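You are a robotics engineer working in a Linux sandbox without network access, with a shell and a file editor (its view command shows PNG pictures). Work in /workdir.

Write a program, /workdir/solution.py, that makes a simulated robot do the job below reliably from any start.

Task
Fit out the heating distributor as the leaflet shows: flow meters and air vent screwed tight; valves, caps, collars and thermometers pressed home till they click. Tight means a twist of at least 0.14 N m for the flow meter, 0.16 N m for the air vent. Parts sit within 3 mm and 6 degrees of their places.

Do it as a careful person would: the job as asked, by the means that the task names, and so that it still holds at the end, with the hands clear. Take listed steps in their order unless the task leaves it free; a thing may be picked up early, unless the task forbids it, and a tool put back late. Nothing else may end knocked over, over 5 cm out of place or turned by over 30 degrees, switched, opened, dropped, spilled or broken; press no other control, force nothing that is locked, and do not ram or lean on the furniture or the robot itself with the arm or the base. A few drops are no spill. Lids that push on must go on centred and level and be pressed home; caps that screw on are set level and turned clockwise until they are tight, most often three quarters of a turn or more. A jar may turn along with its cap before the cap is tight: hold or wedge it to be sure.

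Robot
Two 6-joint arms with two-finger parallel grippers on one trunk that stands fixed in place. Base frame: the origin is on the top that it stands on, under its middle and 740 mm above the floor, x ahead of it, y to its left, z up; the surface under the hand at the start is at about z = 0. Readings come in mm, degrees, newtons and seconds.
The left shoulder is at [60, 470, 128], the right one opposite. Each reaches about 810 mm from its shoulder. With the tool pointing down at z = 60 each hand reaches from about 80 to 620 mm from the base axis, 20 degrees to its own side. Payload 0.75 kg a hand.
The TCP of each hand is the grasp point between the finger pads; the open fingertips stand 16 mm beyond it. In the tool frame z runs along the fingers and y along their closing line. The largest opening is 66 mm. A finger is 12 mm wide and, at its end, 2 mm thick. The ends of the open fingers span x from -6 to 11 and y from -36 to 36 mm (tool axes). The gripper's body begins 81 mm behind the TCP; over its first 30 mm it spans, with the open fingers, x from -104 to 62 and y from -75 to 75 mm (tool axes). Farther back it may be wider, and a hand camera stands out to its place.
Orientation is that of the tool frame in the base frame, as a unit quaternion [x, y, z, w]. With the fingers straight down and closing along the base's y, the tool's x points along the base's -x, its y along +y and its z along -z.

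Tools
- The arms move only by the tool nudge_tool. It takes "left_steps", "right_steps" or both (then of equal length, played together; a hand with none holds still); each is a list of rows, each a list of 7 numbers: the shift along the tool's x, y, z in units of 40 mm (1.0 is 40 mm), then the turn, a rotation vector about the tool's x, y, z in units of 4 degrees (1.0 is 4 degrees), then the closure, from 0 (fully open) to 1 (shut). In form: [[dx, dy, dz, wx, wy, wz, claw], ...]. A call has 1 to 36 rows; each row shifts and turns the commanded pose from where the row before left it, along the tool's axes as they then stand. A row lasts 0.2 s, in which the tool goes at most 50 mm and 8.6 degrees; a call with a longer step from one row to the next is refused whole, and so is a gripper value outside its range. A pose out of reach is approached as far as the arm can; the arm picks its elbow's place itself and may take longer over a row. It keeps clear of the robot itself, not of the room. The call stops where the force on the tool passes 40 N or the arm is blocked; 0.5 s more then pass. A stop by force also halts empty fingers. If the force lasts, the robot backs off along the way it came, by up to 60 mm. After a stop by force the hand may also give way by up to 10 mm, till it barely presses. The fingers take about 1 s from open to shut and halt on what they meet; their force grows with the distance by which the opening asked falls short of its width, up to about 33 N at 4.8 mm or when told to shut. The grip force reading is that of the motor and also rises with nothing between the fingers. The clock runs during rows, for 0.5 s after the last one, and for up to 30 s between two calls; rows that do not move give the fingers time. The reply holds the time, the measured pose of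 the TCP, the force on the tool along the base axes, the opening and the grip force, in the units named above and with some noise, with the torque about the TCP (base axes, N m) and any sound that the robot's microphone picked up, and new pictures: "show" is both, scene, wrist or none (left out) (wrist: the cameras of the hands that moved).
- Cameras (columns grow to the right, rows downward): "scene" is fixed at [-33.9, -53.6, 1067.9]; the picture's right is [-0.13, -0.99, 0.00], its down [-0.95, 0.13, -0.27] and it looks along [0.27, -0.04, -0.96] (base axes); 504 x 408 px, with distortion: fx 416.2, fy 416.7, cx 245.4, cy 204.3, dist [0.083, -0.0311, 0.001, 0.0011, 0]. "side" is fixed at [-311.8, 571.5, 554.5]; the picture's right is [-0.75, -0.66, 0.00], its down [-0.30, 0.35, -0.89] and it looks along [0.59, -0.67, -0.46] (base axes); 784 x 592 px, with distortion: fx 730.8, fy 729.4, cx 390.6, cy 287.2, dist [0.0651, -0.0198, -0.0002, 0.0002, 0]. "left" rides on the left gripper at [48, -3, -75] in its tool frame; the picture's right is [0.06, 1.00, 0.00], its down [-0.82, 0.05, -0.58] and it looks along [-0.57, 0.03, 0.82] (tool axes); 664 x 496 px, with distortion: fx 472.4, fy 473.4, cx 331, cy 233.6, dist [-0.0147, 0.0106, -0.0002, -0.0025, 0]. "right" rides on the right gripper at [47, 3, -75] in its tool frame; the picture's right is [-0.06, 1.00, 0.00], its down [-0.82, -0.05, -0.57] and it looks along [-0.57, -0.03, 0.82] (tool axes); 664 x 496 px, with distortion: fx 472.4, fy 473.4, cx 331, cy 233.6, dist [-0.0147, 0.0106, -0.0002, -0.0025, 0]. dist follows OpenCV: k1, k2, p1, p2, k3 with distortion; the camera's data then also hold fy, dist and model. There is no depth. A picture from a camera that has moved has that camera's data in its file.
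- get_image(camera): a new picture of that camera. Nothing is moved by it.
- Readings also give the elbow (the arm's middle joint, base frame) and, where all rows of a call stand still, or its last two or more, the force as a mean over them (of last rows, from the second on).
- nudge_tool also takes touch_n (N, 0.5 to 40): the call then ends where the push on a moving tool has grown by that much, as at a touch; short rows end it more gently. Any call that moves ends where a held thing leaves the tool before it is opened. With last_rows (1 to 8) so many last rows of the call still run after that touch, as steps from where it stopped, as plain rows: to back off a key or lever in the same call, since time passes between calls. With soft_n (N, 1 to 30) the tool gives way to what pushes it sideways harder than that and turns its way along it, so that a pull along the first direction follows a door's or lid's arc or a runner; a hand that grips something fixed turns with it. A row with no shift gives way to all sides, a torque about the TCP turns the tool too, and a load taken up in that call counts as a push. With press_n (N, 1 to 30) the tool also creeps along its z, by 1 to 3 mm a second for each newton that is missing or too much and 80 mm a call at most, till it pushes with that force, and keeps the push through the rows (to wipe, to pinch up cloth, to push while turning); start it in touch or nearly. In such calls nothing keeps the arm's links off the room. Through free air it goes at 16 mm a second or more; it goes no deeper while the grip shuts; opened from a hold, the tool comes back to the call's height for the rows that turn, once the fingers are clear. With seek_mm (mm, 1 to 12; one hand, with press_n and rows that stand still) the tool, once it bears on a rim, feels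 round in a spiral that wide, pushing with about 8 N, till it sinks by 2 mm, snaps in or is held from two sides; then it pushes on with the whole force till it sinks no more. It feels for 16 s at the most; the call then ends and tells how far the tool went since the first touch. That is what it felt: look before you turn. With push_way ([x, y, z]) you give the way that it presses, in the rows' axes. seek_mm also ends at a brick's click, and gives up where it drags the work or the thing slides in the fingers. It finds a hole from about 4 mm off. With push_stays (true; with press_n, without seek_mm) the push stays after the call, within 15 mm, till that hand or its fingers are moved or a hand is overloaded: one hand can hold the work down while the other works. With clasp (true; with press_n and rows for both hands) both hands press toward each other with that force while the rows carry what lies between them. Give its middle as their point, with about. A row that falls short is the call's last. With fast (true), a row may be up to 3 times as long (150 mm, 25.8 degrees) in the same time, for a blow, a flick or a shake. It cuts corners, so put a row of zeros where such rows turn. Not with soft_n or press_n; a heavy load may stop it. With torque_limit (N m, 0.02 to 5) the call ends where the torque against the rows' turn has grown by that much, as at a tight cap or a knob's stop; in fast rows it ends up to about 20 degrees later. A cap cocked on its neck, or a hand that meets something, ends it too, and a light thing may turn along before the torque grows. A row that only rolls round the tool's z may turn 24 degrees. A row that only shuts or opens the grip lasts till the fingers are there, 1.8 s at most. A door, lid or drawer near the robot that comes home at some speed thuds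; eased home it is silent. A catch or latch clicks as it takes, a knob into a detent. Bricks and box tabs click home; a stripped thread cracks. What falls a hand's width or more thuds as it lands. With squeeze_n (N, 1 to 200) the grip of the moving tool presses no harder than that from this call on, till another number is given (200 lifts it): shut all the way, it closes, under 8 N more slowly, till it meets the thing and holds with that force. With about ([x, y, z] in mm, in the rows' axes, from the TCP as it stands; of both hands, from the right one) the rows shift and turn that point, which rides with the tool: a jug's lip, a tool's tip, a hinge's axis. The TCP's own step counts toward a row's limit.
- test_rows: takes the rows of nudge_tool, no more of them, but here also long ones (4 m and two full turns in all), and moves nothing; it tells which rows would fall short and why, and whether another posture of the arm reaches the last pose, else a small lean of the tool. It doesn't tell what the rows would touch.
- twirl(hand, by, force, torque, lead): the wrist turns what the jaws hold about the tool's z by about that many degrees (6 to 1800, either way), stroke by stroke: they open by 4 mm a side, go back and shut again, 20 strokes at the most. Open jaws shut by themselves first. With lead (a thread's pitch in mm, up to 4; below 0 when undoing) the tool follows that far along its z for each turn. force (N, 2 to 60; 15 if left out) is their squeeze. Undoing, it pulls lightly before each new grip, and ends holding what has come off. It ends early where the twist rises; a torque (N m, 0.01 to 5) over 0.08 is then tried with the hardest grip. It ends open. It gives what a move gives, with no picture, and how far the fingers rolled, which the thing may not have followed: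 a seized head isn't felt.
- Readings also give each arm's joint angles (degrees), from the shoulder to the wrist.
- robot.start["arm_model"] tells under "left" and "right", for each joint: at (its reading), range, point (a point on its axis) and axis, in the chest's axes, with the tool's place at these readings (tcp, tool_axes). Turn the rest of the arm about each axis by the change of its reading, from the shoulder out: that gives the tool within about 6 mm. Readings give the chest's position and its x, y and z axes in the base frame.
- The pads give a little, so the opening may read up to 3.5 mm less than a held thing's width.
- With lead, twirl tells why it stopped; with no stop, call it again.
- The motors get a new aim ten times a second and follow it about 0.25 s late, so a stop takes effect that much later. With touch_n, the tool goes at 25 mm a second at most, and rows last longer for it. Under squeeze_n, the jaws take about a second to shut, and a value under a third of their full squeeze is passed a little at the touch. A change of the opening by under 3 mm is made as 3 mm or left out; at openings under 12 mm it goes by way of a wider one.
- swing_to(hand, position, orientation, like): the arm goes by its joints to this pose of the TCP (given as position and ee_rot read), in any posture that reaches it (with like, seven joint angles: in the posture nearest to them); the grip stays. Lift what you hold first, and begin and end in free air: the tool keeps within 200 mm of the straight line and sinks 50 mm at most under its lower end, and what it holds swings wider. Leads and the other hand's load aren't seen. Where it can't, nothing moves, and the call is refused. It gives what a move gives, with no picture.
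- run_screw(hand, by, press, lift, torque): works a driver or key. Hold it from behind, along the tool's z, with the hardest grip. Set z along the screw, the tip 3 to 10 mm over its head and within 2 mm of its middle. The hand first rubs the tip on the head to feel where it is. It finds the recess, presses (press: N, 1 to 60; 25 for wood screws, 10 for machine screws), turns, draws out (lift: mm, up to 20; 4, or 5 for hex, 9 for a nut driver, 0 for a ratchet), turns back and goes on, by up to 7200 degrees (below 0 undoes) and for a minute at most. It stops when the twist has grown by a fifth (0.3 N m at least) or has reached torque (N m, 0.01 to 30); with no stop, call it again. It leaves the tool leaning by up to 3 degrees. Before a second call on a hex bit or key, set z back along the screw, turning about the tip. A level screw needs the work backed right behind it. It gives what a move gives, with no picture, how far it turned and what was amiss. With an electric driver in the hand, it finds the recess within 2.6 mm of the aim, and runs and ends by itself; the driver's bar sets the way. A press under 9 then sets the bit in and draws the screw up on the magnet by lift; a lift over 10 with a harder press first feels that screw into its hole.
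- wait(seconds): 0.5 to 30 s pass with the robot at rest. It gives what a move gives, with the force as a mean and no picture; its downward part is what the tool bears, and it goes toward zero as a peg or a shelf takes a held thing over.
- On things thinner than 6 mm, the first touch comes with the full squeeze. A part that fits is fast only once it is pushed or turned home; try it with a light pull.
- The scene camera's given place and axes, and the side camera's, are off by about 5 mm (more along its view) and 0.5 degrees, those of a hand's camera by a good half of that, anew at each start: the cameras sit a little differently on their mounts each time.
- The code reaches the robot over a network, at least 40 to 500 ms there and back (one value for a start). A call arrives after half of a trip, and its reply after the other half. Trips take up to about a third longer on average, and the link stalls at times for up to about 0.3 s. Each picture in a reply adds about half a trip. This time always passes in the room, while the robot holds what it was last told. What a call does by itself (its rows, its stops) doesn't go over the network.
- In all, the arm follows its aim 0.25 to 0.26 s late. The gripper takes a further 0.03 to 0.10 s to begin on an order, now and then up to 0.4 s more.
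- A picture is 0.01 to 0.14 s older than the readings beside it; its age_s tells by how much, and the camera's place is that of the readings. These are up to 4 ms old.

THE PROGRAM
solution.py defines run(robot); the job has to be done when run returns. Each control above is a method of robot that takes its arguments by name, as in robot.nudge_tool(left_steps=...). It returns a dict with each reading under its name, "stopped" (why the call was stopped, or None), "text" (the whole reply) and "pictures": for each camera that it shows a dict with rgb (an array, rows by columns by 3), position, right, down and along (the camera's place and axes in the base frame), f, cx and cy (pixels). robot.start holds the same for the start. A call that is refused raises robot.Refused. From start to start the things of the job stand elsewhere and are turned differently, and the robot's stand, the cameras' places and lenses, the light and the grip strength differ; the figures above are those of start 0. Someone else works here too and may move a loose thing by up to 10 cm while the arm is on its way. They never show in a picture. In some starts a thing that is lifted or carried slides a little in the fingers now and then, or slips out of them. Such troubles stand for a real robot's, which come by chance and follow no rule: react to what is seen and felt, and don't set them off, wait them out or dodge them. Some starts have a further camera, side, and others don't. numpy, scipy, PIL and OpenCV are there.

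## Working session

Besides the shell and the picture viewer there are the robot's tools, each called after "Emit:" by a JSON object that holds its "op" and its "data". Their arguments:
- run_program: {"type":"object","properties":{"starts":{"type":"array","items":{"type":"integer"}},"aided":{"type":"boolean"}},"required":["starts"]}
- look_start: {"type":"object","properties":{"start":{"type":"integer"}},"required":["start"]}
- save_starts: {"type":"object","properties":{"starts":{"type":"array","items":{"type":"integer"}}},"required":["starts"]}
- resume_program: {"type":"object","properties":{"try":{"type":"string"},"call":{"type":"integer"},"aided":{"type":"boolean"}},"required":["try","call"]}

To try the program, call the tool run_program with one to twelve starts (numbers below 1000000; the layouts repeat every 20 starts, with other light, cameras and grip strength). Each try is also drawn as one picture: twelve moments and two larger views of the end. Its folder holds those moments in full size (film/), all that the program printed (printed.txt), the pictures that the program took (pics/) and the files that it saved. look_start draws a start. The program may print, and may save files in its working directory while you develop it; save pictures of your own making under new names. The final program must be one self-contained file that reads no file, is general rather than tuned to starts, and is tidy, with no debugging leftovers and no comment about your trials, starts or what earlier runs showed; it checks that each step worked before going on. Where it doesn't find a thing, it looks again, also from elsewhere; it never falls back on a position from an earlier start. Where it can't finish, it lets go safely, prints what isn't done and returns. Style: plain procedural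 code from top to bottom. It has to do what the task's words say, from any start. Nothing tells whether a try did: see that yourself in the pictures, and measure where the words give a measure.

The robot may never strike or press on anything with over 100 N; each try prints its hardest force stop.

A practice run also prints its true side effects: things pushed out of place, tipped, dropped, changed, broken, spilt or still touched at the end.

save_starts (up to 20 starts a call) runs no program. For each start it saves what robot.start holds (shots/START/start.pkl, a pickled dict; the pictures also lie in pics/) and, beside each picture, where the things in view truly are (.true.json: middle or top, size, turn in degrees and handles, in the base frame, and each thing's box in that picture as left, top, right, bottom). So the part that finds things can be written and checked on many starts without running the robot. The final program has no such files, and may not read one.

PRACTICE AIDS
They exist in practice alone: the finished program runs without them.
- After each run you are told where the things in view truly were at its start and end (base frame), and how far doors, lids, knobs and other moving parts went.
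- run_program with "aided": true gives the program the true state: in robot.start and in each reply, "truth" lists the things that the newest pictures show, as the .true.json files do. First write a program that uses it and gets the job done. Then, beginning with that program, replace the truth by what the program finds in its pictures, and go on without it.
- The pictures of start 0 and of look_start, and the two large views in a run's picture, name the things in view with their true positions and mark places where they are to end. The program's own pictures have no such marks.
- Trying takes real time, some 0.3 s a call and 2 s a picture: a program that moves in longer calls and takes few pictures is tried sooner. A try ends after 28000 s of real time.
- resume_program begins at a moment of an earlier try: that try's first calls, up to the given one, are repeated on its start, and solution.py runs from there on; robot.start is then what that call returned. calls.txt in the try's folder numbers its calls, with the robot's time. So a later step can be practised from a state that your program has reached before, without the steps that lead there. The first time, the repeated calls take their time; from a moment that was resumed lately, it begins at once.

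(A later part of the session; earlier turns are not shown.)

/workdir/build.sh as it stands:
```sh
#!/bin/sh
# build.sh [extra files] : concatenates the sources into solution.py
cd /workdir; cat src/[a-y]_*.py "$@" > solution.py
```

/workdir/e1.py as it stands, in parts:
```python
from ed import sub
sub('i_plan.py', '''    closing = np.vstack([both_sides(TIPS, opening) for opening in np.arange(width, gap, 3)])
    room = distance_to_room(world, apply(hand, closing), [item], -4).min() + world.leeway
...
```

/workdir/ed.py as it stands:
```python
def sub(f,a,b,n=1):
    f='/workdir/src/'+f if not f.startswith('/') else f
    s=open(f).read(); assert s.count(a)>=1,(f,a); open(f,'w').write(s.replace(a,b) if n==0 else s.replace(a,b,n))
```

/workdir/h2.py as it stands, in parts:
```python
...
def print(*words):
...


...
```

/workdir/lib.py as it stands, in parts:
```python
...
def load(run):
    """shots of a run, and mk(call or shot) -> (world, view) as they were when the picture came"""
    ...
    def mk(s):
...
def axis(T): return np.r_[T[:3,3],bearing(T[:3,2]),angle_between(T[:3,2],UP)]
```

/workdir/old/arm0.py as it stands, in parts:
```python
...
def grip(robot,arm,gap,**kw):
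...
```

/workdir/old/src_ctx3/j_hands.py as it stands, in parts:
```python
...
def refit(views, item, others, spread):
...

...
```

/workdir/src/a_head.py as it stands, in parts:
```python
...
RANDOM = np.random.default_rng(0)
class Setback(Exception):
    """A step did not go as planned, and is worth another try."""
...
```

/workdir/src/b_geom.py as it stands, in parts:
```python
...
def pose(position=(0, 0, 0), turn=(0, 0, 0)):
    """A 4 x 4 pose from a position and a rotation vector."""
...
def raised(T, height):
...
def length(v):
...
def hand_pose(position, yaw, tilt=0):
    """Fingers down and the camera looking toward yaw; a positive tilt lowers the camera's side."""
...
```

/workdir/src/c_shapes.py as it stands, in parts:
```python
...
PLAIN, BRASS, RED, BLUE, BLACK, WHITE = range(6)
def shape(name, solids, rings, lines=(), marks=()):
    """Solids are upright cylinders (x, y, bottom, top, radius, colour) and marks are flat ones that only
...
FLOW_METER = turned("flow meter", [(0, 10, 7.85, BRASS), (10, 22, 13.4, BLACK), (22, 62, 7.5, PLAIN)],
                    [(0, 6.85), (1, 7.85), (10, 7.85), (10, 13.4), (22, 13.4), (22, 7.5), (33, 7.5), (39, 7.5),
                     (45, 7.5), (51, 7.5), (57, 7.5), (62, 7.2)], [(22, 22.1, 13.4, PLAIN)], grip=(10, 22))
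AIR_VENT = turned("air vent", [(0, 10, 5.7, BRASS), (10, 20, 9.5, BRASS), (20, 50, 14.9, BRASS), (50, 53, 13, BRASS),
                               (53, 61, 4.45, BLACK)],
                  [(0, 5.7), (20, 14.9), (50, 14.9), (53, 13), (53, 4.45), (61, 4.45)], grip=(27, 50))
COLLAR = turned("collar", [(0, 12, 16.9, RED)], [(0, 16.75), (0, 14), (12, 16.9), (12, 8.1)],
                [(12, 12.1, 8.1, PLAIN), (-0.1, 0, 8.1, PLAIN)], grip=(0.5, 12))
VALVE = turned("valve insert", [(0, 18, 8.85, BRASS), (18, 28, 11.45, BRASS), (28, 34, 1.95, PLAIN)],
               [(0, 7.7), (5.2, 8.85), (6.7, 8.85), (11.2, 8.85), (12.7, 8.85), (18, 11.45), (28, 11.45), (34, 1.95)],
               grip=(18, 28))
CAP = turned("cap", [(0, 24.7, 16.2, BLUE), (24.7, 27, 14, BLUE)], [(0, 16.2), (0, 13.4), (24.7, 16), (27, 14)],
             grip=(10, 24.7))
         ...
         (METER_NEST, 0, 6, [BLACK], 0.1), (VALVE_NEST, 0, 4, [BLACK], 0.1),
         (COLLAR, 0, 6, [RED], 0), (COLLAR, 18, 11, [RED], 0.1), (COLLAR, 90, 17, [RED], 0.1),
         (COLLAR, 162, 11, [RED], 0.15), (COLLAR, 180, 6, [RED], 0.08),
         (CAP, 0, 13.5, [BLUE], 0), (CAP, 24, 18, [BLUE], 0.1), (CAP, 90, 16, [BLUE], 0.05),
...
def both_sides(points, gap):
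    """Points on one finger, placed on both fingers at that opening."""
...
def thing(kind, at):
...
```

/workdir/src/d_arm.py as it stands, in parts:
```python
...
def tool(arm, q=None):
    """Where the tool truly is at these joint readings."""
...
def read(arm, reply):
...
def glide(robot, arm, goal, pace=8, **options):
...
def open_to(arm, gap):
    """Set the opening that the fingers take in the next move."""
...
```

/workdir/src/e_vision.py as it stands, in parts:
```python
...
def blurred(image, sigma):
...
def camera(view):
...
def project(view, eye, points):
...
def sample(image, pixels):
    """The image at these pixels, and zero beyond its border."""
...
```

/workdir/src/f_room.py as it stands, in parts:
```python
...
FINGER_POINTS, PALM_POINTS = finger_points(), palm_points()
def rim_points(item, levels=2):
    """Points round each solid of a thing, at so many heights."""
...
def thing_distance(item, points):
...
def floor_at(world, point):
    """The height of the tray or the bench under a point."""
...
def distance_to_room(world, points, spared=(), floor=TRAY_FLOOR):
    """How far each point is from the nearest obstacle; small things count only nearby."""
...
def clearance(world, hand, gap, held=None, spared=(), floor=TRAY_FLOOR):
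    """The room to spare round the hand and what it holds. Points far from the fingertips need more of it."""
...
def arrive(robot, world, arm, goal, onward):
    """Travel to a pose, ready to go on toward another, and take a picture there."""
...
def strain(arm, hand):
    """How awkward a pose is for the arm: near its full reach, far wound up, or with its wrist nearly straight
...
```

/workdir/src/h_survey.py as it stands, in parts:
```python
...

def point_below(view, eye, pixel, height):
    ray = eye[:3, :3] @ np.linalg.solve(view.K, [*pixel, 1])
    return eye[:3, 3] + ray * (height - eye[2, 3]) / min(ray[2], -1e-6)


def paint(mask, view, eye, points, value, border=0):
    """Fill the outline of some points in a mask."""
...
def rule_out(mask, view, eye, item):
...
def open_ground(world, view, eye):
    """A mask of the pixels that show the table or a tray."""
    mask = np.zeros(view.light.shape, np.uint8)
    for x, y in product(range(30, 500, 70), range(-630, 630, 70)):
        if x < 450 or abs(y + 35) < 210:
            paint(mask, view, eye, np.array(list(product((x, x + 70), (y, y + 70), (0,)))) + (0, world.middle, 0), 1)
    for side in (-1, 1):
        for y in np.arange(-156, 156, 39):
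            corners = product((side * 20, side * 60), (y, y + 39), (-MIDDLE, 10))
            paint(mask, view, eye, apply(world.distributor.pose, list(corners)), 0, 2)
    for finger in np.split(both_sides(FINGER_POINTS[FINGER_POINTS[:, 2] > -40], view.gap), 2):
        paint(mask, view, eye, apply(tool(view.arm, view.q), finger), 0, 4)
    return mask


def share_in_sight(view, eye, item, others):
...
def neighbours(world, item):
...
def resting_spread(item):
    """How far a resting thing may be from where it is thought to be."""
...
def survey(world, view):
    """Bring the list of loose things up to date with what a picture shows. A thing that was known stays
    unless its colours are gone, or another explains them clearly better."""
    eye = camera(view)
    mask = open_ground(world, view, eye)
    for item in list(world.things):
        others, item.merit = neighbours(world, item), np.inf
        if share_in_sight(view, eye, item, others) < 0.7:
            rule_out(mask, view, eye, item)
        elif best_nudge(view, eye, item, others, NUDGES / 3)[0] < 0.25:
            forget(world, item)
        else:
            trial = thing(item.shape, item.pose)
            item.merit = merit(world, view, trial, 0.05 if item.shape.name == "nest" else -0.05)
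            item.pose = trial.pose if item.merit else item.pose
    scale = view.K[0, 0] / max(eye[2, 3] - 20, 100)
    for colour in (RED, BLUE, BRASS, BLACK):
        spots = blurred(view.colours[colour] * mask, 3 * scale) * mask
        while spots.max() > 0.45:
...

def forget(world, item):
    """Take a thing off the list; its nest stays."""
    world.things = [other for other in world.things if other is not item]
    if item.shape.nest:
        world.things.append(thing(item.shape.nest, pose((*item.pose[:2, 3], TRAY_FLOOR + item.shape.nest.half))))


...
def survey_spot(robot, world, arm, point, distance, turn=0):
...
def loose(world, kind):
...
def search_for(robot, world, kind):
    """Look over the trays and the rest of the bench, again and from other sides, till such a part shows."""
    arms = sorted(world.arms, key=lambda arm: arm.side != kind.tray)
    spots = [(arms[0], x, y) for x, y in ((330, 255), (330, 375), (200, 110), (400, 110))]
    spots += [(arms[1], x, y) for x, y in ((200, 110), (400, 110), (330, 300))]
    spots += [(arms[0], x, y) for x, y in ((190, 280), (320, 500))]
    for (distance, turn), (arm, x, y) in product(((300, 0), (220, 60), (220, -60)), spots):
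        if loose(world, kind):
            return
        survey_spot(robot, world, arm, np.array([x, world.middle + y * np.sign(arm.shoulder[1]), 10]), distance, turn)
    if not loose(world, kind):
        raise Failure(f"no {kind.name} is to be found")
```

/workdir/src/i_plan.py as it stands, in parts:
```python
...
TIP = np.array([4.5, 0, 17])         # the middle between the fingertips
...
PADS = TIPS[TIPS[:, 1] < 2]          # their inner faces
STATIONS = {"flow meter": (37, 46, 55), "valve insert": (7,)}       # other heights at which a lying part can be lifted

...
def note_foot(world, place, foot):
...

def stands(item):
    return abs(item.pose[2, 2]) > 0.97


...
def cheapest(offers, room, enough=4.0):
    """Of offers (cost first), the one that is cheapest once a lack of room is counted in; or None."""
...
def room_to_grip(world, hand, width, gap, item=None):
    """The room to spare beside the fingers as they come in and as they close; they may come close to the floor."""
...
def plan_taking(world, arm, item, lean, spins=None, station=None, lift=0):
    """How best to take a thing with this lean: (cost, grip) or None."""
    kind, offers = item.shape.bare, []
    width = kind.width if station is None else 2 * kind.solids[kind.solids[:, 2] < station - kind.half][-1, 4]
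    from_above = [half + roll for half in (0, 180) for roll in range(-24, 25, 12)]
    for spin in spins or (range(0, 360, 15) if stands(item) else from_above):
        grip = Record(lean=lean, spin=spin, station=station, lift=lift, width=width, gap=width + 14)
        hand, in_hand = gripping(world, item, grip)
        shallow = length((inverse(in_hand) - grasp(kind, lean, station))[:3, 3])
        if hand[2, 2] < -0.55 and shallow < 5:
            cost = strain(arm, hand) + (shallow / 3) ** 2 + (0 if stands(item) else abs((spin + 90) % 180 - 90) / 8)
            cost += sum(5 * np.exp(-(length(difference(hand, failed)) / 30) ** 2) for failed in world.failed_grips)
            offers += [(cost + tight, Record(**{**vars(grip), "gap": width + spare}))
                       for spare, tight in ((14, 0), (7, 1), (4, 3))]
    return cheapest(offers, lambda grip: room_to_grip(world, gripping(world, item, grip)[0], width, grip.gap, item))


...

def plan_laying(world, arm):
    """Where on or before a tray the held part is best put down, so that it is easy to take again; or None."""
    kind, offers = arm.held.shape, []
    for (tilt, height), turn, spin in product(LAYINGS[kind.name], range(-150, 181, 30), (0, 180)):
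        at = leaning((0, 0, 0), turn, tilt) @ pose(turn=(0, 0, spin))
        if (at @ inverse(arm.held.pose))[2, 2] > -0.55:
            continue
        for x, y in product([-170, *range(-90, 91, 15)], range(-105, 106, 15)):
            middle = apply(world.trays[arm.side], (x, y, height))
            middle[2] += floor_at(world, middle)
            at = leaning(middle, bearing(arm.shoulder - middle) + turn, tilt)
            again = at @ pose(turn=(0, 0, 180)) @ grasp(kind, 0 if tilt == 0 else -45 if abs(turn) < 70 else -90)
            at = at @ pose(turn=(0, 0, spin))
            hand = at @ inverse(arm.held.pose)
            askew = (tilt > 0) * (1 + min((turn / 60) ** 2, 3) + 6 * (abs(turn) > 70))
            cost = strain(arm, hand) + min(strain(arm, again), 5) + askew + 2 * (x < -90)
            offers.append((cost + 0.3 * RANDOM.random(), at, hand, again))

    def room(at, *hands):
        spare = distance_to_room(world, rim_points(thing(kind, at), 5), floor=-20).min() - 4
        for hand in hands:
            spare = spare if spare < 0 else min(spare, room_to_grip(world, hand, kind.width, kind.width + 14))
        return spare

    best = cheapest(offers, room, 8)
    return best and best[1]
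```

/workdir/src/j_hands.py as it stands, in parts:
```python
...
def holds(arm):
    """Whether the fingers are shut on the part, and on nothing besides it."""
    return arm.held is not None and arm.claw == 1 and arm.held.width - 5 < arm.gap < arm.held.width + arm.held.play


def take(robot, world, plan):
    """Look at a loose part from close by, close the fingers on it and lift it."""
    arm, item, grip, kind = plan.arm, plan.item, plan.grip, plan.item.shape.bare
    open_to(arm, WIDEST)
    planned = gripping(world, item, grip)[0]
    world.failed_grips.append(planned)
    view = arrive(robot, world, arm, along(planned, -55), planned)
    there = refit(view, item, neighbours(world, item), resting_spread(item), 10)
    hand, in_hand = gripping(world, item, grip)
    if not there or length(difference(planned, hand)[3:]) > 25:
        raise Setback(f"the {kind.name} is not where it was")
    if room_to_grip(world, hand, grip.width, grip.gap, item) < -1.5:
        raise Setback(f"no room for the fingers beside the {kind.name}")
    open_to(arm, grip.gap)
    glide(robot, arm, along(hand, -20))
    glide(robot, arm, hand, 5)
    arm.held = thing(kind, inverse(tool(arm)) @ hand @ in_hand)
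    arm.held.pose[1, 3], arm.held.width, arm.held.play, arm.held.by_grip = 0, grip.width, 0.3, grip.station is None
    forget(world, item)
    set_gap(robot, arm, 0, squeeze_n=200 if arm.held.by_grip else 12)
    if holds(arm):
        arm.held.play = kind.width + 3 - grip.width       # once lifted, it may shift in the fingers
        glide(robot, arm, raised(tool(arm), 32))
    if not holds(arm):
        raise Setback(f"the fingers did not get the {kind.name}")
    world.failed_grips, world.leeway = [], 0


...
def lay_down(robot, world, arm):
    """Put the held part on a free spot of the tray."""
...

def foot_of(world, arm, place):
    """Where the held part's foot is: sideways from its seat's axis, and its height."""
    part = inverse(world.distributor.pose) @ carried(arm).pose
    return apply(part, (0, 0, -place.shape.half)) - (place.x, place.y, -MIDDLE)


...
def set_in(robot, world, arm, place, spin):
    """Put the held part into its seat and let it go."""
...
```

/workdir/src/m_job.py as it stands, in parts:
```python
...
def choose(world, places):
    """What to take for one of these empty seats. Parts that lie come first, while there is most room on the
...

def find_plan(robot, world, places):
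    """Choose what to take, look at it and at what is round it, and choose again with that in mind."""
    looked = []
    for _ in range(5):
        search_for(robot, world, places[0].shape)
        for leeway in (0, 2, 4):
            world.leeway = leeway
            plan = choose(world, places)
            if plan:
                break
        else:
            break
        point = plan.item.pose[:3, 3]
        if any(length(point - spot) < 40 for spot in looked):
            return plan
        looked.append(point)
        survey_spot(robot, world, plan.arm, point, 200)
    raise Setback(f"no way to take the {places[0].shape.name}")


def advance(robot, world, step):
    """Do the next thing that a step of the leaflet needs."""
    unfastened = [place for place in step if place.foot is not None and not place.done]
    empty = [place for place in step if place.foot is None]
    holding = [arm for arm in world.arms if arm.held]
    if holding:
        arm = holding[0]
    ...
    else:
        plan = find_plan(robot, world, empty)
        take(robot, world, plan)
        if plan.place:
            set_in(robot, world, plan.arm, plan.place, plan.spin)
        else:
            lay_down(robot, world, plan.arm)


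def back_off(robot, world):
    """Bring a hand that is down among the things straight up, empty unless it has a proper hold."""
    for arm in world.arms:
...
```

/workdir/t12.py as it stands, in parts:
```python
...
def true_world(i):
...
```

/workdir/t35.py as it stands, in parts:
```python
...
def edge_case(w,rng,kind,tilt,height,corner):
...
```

```bash
cd /workdir; rm -rf bak/src_025; cp -r src bak/src_025; cat > /tmp/e.py <<'E'
from ed import sub
sub('c_shapes.py','(COLLAR, 18, 11, [RED], 0.1)','(COLLAR, 18, 11, [RED], 0.18)')
sub('c_shapes.py','(COLLAR, 162, 11, [RED], 0.15)','(COLLAR, 162, 11, [RED], 0.2)')
sub('h_survey.py','''    for finger in np.split(both_sides(FINGER_POINTS[FINGER_POINTS[:, 2] > -40], view.gap), 2):
''','''    rule_out(mask, view, eye, world.distributor)
    for finger in np.split(both_sides(FINGER_POINTS[FINGER_POINTS[:, 2] > -40], view.gap), 2):
''')
sub('h_survey.py','''    eye = camera(view)
    mask = open_ground(world, view, eye)
    for item in list(world.things):
        others, item.merit = neighbours(world, item), np.inf
        if share_in_sight(view, eye, item, others) < 0.7:
''','''    eye = camera(view)
    ground = open_ground(world, view, eye)
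    mask = ground.copy()
    for item in list(world.things):
        others, item.merit, middle = neighbours(world, item), np.inf, item.pose[:3, 3]
        in_the_open = sample(ground, project(view, eye, middle)) and length(middle - eye[:3, 3]) < 450
        if not in_the_open or share_in_sight(view, eye, item, others) < 0.7:
''')
sub('h_survey.py','''def forget(world, item):
''','''def stranger_near(world, view, point):
    """Whether a picture shows the colours of a part close to a point, where no part is known to be."""
    eye, near = camera(view), np.zeros(view.light.shape, np.uint8)
    paint(near, view, eye, rim_points(thing(SURROUNDINGS, pose((*point[:2], 0)))), 1)
    mask = near * open_ground(world, view, eye)
    for item in world.things:
        rule_out(mask, view, eye, item)
    scale = view.K[0, 0] / length(point - eye[:3, 3])
    return max(blurred(view.colours[colour] * mask, 4 * scale).max() for colour in (RED, BLUE, BRASS)) > 0.7


def forget(world, item):
''')
sub('h_survey.py','''def point_below(view, eye, pixel, height):
''','''SURROUNDINGS = shape("surroundings", [(0, 0, 5, 25, 55, PLAIN)], [])


def point_below(view, eye, pixel, height):
''')
sub('h_survey.py','''    """Look over the trays and the rest of the bench, again and from other sides, till such a part shows."""''',
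 '''    """Look over the trays and the rest of the bench, again and from other sides, till one more such part shows."""''')
sub('h_survey.py','''        if loose(world, kind):
            return
        survey_spot(robot, world, arm, np.array([x, world.middle + y * np.sign(arm.shoulder[1]), 10]), distance, turn)
''','''        known = len(loose(world, kind))
        survey_spot(robot, world, arm, np.array([x, world.middle + y * np.sign(arm.shoulder[1]), 10]), distance, turn)
        if len(loose(world, kind)) > known:
            return
''')
sub('i_plan.py','''def stands(item):
''','''def width_at(kind, station, reach=0):
    """The width of a part at its grip, or its greatest width within reach of a station along it."""
    if station is None:
        return kind.width
    low, high = (kind.solids[:, 2:4] + kind.half).T
    return 2 * kind.solids[(low < station + reach) & (high > station - reach), 4].max()


def stands(item):
''')
sub('i_plan.py','''    width = kind.width if station is None else 2 * kind.solids[kind.solids[:, 2] < station - kind.half][-1, 4]
''','''    width = width_at(kind, station)
''')
sub('j_hands.py','''arm.held.width - 5 < arm.gap < arm.held.width + arm.held.play''','''arm.held.least_gap < arm.gap < arm.held.widest_gap''')
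sub('j_hands.py','''    arm.held.pose[1, 3], arm.held.width, arm.held.play, arm.held.by_grip = 0, grip.width, 0.3, grip.station is None
''','''    arm.held.pose[1, 3], arm.held.by_grip = 0, grip.station is None
    arm.held.least_gap, arm.held.widest_gap = grip.width - 5, width_at(kind, grip.station, 12) + 0.3
''')
sub('j_hands.py','''        arm.held.play = kind.width + 3 - grip.width       # once lifted, it may shift in the fingers
''','''        arm.held.widest_gap = kind.width + 3       # once lifted, it may shift in the fingers
''')
sub('j_hands.py','''    if room_to_grip(world, hand, grip.width, grip.gap, item) < -1.5:
''','''    if len(world.failed_grips) == 1 and stranger_near(world, view, item.pose[:3, 3]):
        raise Setback(f"something has come to lie beside the {kind.name}")
    if room_to_grip(world, hand, grip.width, grip.gap, item) < -1.5:
''')
# dragging
s=open('/workdir/src/i_plan.py').read()
s=s.replace('''def plan_laying(world, arm):
''','''def plan_dragging(world, item):
    """How best to draw a thing that cannot be gripped into the open with the shut fingertips, or None."""
    middle, offers = item.pose[:3, 3], []
    for heading, turn, tilt, height in product(range(0, 360, 20), range(0, 360, 45), (0, 20, -20), (3, 12)):
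        way = pose(turn=(0, 0, heading))[:3, 0]
        behind = middle + way * (((rim_points(item) - middle) @ way).min() - 12)
        start = hand_pose((*behind[:2], floor_at(world, middle) + height), heading + turn, tilt) @ pose(-TIP)
        outward = min(length(middle + DRAG_WAY * way - tray[:3, 3]) for tray in world.trays.values()) / 10
        offers += [(strain(arm, start) + outward + height / 12 + RANDOM.random(), arm, start, way) for arm in world.arms]

    def room(arm, start, way):
        spare = clearance(world, start, 0, floor=-4)
        for shift in np.linspace(12, DRAG_WAY, 4) if spare > 0 else ():
            points = rim_points(item, 3) + (shift - 6) * way
            spare = min(spare, clearance(world, pose(shift * way) @ start, 0, spared=[item], floor=-4),
                        distance_to_room(world, points, [item], -20).min() + 2)
        return spare

    best = cheapest(offers, room)
    return best and Record(cost=best[0], item=item, arm=best[1], grip=None, place=None, start=best[2], way=best[3])


def plan_laying(world, arm):
''')
s=s.replace('''STATIONS = {''','''DRAG_WAY = 42
STATIONS = {''')
open('/workdir/src/i_plan.py','w').write(s)
sub('j_hands.py','''def foot_of(world, arm, place):
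''','''def drag(robot, world, plan):
    """Draw a thing aside with the shut fingertips, and see where it has got to."""
    arm, start = plan.arm, plan.start
    open_to(arm, 0)
    arrive(robot, world, arm, raised(start, 45), start)
    glide(robot, arm, start, 5)
    glide(robot, arm, pose(DRAG_WAY * plan.way) @ start, 4)
    glide(robot, arm, raised(pose(-5 * plan.way) @ tool(arm), 50))
    plan.item.pose = pose((DRAG_WAY - 6) * plan.way) @ plan.item.pose
    survey_spot(robot, world, arm, plan.item.pose[:3, 3], 240)


def foot_of(world, arm, place):
''')
sub('m_job.py','''def find_plan(robot, world, places):
''','''def make_plan(world, places):
    """A choice with room to spare if there is one, else a tight one, else a way to drag a part into the open."""
    for leeway in (0, 2, 4):
        world.leeway = leeway
        plan = choose(world, places)
        if plan:
            return plan
    world.leeway = 0
    return next(filter(None, (plan_dragging(world, item) for item in loose(world, places[0].shape))), None)


def find_plan(robot, world, places):
''')
sub('m_job.py','''        search_for(robot, world, places[0].shape)
        for leeway in (0, 2, 4):
            world.leeway = leeway
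            plan = choose(world, places)
            if plan:
                break
        else:
            break
        point = plan.item.pose[:3, 3]
''','''        plan = make_plan(world, places)
        if plan is None:
            search_for(robot, world, places[0].shape)
            plan = make_plan(world, places)
        if plan is None:
            break
        point = plan.item.pose[:3, 3]
''')
sub('m_job.py','''        plan = find_plan(robot, world, empty)
        take(robot, world, plan)
        if plan.place:
            set_in(robot, world, plan.arm, plan.place, plan.spin)
        else:
            lay_down(robot, world, plan.arm)
''','''        plan = find_plan(robot, world, empty)
        if plan.place:
            take(robot, world, plan)
            set_in(robot, world, plan.arm, plan.place, plan.spin)
        elif plan.grip:
            take(robot, world, plan)
            lay_down(robot, world, plan.arm)
        else:
            drag(robot, world, plan)
''')
E
PYTHONPATH=. python3 /tmp/e.py && ./build.sh h2.py && awk 'length>120{print FILENAME":"FNR": "length}' src/*.py; cat t35.py
cat > t42.py <<'E'
# stranger_near on the arrival picture of each take
from lib import *
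import re
for run in sys.argv[1:]:
    d=glob.glob(f'runs/{run}*')[0];shots,mk=load(d);lines=open(d+'/trace.txt').read().split('\n');chosen=None;n=0;hits=[]
    for l in lines:
        if ' choose ' in l and 'cost' in l: chosen=np.array(re.search(r'\[([^\]]*)\]',l.split('choose')[1])[1].split(),float)[:3]
        if re.search(r'\]   take (gap|raised)',l):
            m=int(l[1:].split()[0]);s=[s for s in shots if s['call']<=m][-1];w,v=mk(s)
            item=min(w.things,key=lambda t:length(t.pose[:3,3]-chosen));refit(v,item,neighbours(w,item),resting_spread(item),4);n+=1
            if stranger_near(w,v,item.pose[:3,3]): hits.append(s['call'])
    print(run,n,hits,flush=True)
E
(OMP_NUM_THREADS=1 timeout 560 python3 t42.py $(ls runs | grep ^025) > v/a.txt 2>&1 & OMP_NUM_THREADS=1 timeout 560 python3 t42.py $(ls runs | grep ^024) > v/b.txt 2>&1; wait); cat v/a.txt v/b.txt | tr '\n' ';'
```

```text
src/i_plan.py:187: 121
# planner stress: one part of a kind pushed against a rim / into a corner, in some rest
from t12 import *
def edge_case(w,rng,kind,tilt,height,corner):
    tray=w.trays[kind.tray]
    it=next(t for t in w.things if t.shape.bare is kind);forget(w,it)
    w.things=[t for t in w.things if t.shape.bare is not kind or forget(w,t)]
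    w.things=[t for t in w.things if t.shape.bare is not kind]
    for k in range(300):
        at=leaning(apply(tray,(rng.uniform(-90,90),rng.uniform(-100,100),TRAY_FLOOR+height)),rng.uniform(0,360),tilt)
        it=thing(kind,at);L=apply(inverse(tray),rim_points(it,3));L=L[L[:,2]<16]
        sx,sy=rng.choice([-1,1],2);d=np.zeros(3);which=rng.integers(2)
        if corner or which: d[0]=sx*(116-rng.uniform(0,2)-(sx*L[:,0]).max())
        if corner or not which: d[1]=sy*(127-rng.uniform(0,2)-(sy*L[:,1]).max())
        it.pose=pose(tray[:3,:3]@d)@at
        if min(thing_distance(o,rim_points(it,5)).min() for o in w.things)>1: break
    w.things.append(it);return it
if __name__=='__main__':
  cases=[(0,FLOW_METER,99,12),(1,AIR_VENT,90,15),(2,COLLAR,0,6),(2,COLLAR,180,6),(3,VALVE,81,12),(4,CAP,0,13.5),(4,CAP,90,16),(4,CAP,180,13.5),(5,RED_THERMOMETER,56,12),(6,BLUE_THERMOMETER,180,16.5)]
  for si,kind,tilt,height in [cases[int(a)] for a in sys.argv[2:]]:
   for corner in (0,1):
    res=[];t0=time.time()
    for i in range(int(sys.argv[1])):
        rng=np.random.default_rng(i+100*si+corner);w=true_world(i%20)
        for st in w.steps[:si]:
            for t in loose(w,st[0].shape): forget(w,t)
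            for p in st: note_foot(w,p,p.home)
        it=edge_case(w,rng,kind,tilt,height,corner);out='';w.lay_downs=0
        for n in range(4):
            for w.leeway in (0,2,4):
                plan=choose(w,w.steps[si])
                if plan: break
            if not plan: out+=f'STUCK{apply(inverse(w.trays[kind.tray]),it.pose[:3,3])[:2].round().astype(int)}';break
            out+=('L%d'%w.leeway if w.leeway else '');w.leeway=0
            if plan.place: out+='ok';break
            out+='r' if plan.item.shape.bare is kind else 'o'
            in_hand=gripping(w,plan.item,plan.grip)[1];forget(w,plan.item);plan.arm.held=thing(plan.item.shape.bare,in_hand);at=plan_laying(w,plan.arm);k=plan.arm.held.shape;plan.arm.held=None
            if at is None: out+='NOWHERE';break
            it=thing(k,at);w.things.append(it);w.lay_downs+=1
        res.append(out)
    print(kind.name,tilt,'corner' if corner else 'rim',' '.join(res),f'{time.time()-t0:.0f}s',flush=True)
025_start40 17 [];025_start41 19 [];025_start42 16 [];025_start43 17 [44];025_start44 18 [];025_start45 18 [];025_start46 21 [];025_start47 18 [];025_start48 19 [382, 394];025_start49 17 [];025_start50 19 [];025_start51 15 [];024_start26 17 [];024_start27 18 [];024_start28 18 [];024_start29 17 [];024_start32 16 [];024_start33 18 [];024_start34 19 [];024_start35 17 [];024_start36 18 [];024_start37 16 [379];024_start38 18 [];024_start39 16 [];
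```

```bash
cd /workdir; cat > /tmp/e.py <<'E'
from ed import sub
sub('i_plan.py','''        offers += [(strain(arm, start) + outward + height / 12 + RANDOM.random(), arm, start, way) for arm in world.arms]
''','''        cost = outward + height / 12 + RANDOM.random()
        offers += [(cost + strain(arm, start), arm, start, way) for arm in world.arms]
''')
sub('/workdir/t35.py','''            for w.leeway in (0,2,4):
                plan=choose(w,w.steps[si])
                if plan: break
''','''            plan=make_plan(w,w.steps[si])
''')
sub('/workdir/t35.py','''            out+='r' if''','''            if not plan.grip: out+='D';it.pose=pose(36*plan.way)@it.pose;continue
            out+='r' if''')
E
PYTHONPATH=. python3 /tmp/e.py && ./build.sh h2.py; (OMP_NUM_THREADS=1 timeout 570 python3 t35.py 12 0 3 > v/a.txt 2>&1 & OMP_NUM_THREADS=1 timeout 570 python3 t35.py 12 4 6 > v/b.txt 2>&1; wait); cat v/a.txt v/b.txt
```

```text
flow meter 99 rim rok rok L4rok rok L2rok STUCK[83 62] ok ok L4rok L2rok rok ok 45s
flow meter 99 corner STUCK[  84 -108] STUCK[ 93 -96] STUCK[99 95] L4rok L2rok rok STUCK[102 -95] L4rok L2rok STUCK[  84 -111] L4rok STUCK[  84 -108] 69s
collar 180 rim Drok rok rok rok rok L2rok rok rok rok rok DL2rok rok 36s
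collar 180 corner STUCK[ 98 110] L4rok L2rok STUCK[  99 -110] STUCK[  99 -109] Drok STUCK[ 98 109] L2rok L4rok STUCK[ 98 110] STUCK[ 97 109] L2rok 45s
valve insert 81 rim STUCK[97 12] ok L2rok ok rok ok ok ok ok ok ok L4rok 27s
valve insert 81 corner rok rok rok rok ok rok ok rok rok rok rok rok 33s
cap 90 rim rok STUCK[ 98 -23] rok ok ok ok rok rok ok rok rok ok 30s
cap 90 corner rok L2rok ok ok ok rok rok rok rok rok ok ok 30s
```

```bash
cd /workdir; cat > t43.py <<'E'
from t35 import *
cases=[(0,FLOW_METER,99,12),(1,AIR_VENT,90,15),(2,COLLAR,0,6),(2,COLLAR,180,6),(3,VALVE,81,12),(4,CAP,0,13.5),(4,CAP,90,16)]
for ci,corner,i in ((4,0,0),(6,0,1),(0,0,5),(0,1,0),(0,1,2),(3,1,0)):
    si,kind,tilt,height=cases[ci];rng=np.random.default_rng(i+100*si+corner);w=true_world(i%20)
    for st in w.steps[:si]:
        for t in loose(w,st[0].shape): forget(w,t)
        for p in st: note_foot(w,p,p.home)
    item=edge_case(w,rng,kind,tilt,height,corner);middle=item.pose[:3,3];res=[]
    print(kind.name,axis(item.pose).round(),[(o.shape.name[:5],o.pose[:2,3].round(),round(thing_distance(o,rim_points(item,4)).min())) for o in neighbours(w,item)])
    arm=next(a for a in w.arms if a.side==kind.tray)
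    for heading in range(0,360,20):
        way=pose(turn=(0,0,heading))[:3,0];free=min(distance_to_room(w,rim_points(item,3)+(s-6)*way,[item],-20).min()+2 for s in np.linspace(12,42,4));best=(-99,)
        if free<-4: continue
        for turn,tl,h in product(range(0,360,45),(0,20,-20),(3,12)):
            behind=middle+way*(((rim_points(item)-middle)@way).min()-12);start=hand_pose((*behind[:2],4+h),heading+turn,tl)@pose(-TIP)
            if np.isfinite(strain(arm,start)): best=max(best,(round(clearance(w,start,0,floor=-4),1),turn,tl,h))
        print('   ',heading,round(free,1),best)
E
python3 t43.py
```

```text
valve insert [434.00 275.00  16.00 137.00  81.00] [('blue ', array([407.00, 263.00]), 3)]
    40 -2.5 (np.float64(-5.1), 180, -20, 12)
    60 0.3 (np.float64(-4.3), 135, -20, 12)
    80 0.6 (np.float64(-2.5), 135, -20, 12)
    100 5.2 (np.float64(-4.3), 90, -20, 12)
    120 6.6 (np.float64(-4.9), 45, -20, 12)
    140 4.8 (np.float64(-10.9), 45, -20, 12)
    160 0.1 (np.float64(-19.4), 45, -20, 12)
    260 1.3 (np.float64(6.6), 270, -20, 12)
    280 0.6 (np.float64(3.4), 225, -20, 12)
    300 0.3 (np.float64(7.6), 225, -20, 12)
    320 -2.5 (np.float64(3.4), 180, -20, 12)
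cap [431.00 335.00  20.00  21.00  90.00] [('blue ', array([403.00, 358.00]), 3)]
    40 0.8 (np.float64(8.2), 135, -20, 12)
    60 0.3 (np.float64(6.9), 135, -20, 3)
    80 -0.9 (np.float64(5.3), 90, -20, 12)
    100 -3.0 (np.float64(4.5), 90, -20, 12)
    140 -3.0 (np.float64(-8.8), 45, -20, 12)
    160 -3.2 (np.float64(-16.6), 45, -20, 12)
    180 -3.0 (np.float64(-13.3), 0, -20, 12)
    200 5.1 (np.float64(-11.4), 0, -20, 12)
    220 5.1 (np.float64(-7.4), 315, -20, 12)
    240 5.5 (np.float64(-2.2), 315, -20, 12)
    260 6.3 (np.float64(-4.3), 315, -20, 12)
    280 0.7 (np.float64(-4.3), 270, -20, 12)
    300 0.5 (np.float64(-5.6), 270, -20, 12)
    320 0.4 (np.float64(-6.3), 90, 20, 12)
flow meter [413.00 -253.00  16.00 -174.00  99.00] [('red t', array([400.00, -237.00]), 3), ('nest', array([330.00, -237.00]), 41)]
    20 -2.1 (np.float64(8.2), 315, 20, 12)
    60 -1.5 (np.float64(17.2), 135, -20, 12)
    80 -1.8 (np.float64(7.6), 90, -20, 12)
    120 -1.3 (np.float64(4.4), 45, -20, 12)
    140 -2.6 (np.float64(2.7), 45, -20, 12)
    160 -3.9 (np.float64(-10.2), 0, -20, 12)
    180 -3.6 (np.float64(-10.2), 0, -20, 12)
    200 1.0 (np.float64(-10.8), 0, -20, 12)
    220 3.2 (np.float64(0.3), 315, -20, 12)
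    240 5.3 (np.float64(-2.6), 270, -20, 12)
    260 4.7 (np.float64(-4.3), 270, -20, 12)
    280 2.3 (np.float64(-3.8), 225, -20, 12)
    300 0.3 (np.float64(-3.1), 180, -20, 12)
    320 0.3 (np.float64(-2.4), 180, -20, 12)
    340 -2.1 (np.float64(5.3), 225, -20, 3)
flow meter [414.00 -473.00  16.00 163.00  99.00] [('air v', array([400.00, -443.00]), 7)]
    20 -2.7 (np.float64(5.3), 135, -20, 12)
    40 -2.4 (np.float64(2.0), 90, -20, 12)
    60 -2.4 (np.float64(2.0), 135, -20, 12)
    80 -0.7 (np.float64(-4.4), 45, -20, 12)
    100 -2.8 (np.float64(-14.8), 90, -20, 12)
    120 -3.1 (np.float64(-24.8), 45, -20, 12)
    140 -3.0 (np.float64(-22.6), 45, -20, 12)
    160 1.1 (np.float64(-16.6), 0, -20, 12)
    180 5.4 (np.float64(-36.2), 315, -20, 12)
    200 0.3 (np.float64(-9.3), 315, -20, 12)
    220 0.4 (np.float64(-9.0), 315, -20, 12)
    240 0.5 (np.float64(-8.5), 270, -20, 3)
flow meter [429.00 -220.00  16.00 -72.00  99.00] [('red t', array([400.00, -237.00]), 9)]
    20 -2.0 (np.float64(-3.4), 135, 0, 12)
    40 0.4 (np.float64(-6.3), 90, -20, 3)
    60 0.6 (np.float64(-2.8), 180, -20, 12)
    80 0.4 (np.float64(-4.3), 90, -20, 12)
    100 0.4 (np.float64(0.3), 90, -20, 12)
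    120 0.6 (np.float64(-6.2), 45, -20, 12)
    140 0.5 (np.float64(-14.9), 45, -20, 12)
    160 -3.8 (np.float64(-19.4), 0, -20, 12)
    180 -2.6 (np.float64(-10.1), 0, -20, 12)
    200 -1.8 (np.float64(-8.6), 0, -20, 12)
    220 -2.6 (np.float64(-7.0), 315, -20, 12)
    260 -2.0 (np.float64(2.7), 270, -20, 12)
    280 0.4 (np.float64(3.1), 270, -20, 12)
    300 0.6 (np.float64(3.7), 225, 0, 12)
    320 0.4 (np.float64(5.0), 225, 0, 12)
    340 -2.0 (np.float64(0.1), 45, 20, 12)
collar [428.00 -255.00  10.00 176.00 180.00] [('red t', array([400.00, -287.00]), 15)]
    0 -4.0 (np.float64(2.8), 180, 0, 12)
    20 -1.8 (np.float64(-2.5), 270, 20, 3)
    40 0.8 (np.float64(-3.2), 135, 0, 12)
    60 0.5 (np.float64(-3.8), 90, -20, 12)
    80 0.3 (np.float64(-4.3), 90, -20, 12)
    100 0.3 (np.float64(-4.2), 90, -20, 3)
    120 1.6 (np.float64(-2.0), 45, -20, 12)
    140 0.5 (np.float64(-4.4), 45, -20, 12)
    160 0.8 (np.float64(-10.9), 0, -20, 12)
    180 2.8 (np.float64(-9.9), 0, -20, 12)
    200 -2.4 (np.float64(-11.2), 0, -20, 12)
    260 -0.9 (np.float64(2.7), 270, -20, 12)
    280 0.7 (np.float64(-6.3), 225, -20, 3)
    300 0.5 (np.float64(-0.5), 225, -20, 12)
    320 1.3 (np.float64(4.0), 225, 0, 12)
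    340 -1.8 (np.float64(5.3), 180, 0, 12)
```

```bash
cd /workdir; ls; cat build.sh; wc -l src/*; ls bak
```

```text
bak
build.sh
e1.py
ed.py
h0.py
h1.py
h2.py
k0.py
lib.py
mont.py
old
pics
pushes.sh
resume.txt
runs
shots
solution.py
src
start0
t1.py
t10.py
t11.py
t12.py
t13.py
t14.py
t15.py
t16.py
t17.py
t18.py
t19.py
t2.py
t20.py
t21.py
t22.py
t23.py
t24.py
t25.py
t26.py
t27.py
t3.py
t30.py
t31.py
t32.py
t33.py
t34.py
t35.py
t36.py
t37.py
t38.py
t39.py
t4.py
t40.py
t41.py
t42.py
t43.py
t5.py
t6.py
t7.py
t8.py
t9.py
tr.sh
v
x1.py
x2.py
x3.py
x4.py
x5.py
x6.py
x7.py
x8.py
xc.py
#!/bin/sh
# build.sh [extra files] : concatenates the sources into solution.py
cd /workdir; cat src/[a-y]_*.py "$@" > solution.py
   25 src/a_head.py
   72 src/b_geom.py
  147 src/c_shapes.py
  207 src/d_arm.py
  266 src/e_vision.py
  166 src/f_room.py
  121 src/g_calib.py
  194 src/h_survey.py
  227 src/i_plan.py
  204 src/j_hands.py
  197 src/k_fasten.py
  178 src/m_job.py
 2004 total
src_020
src_023
src_024
src_025
```

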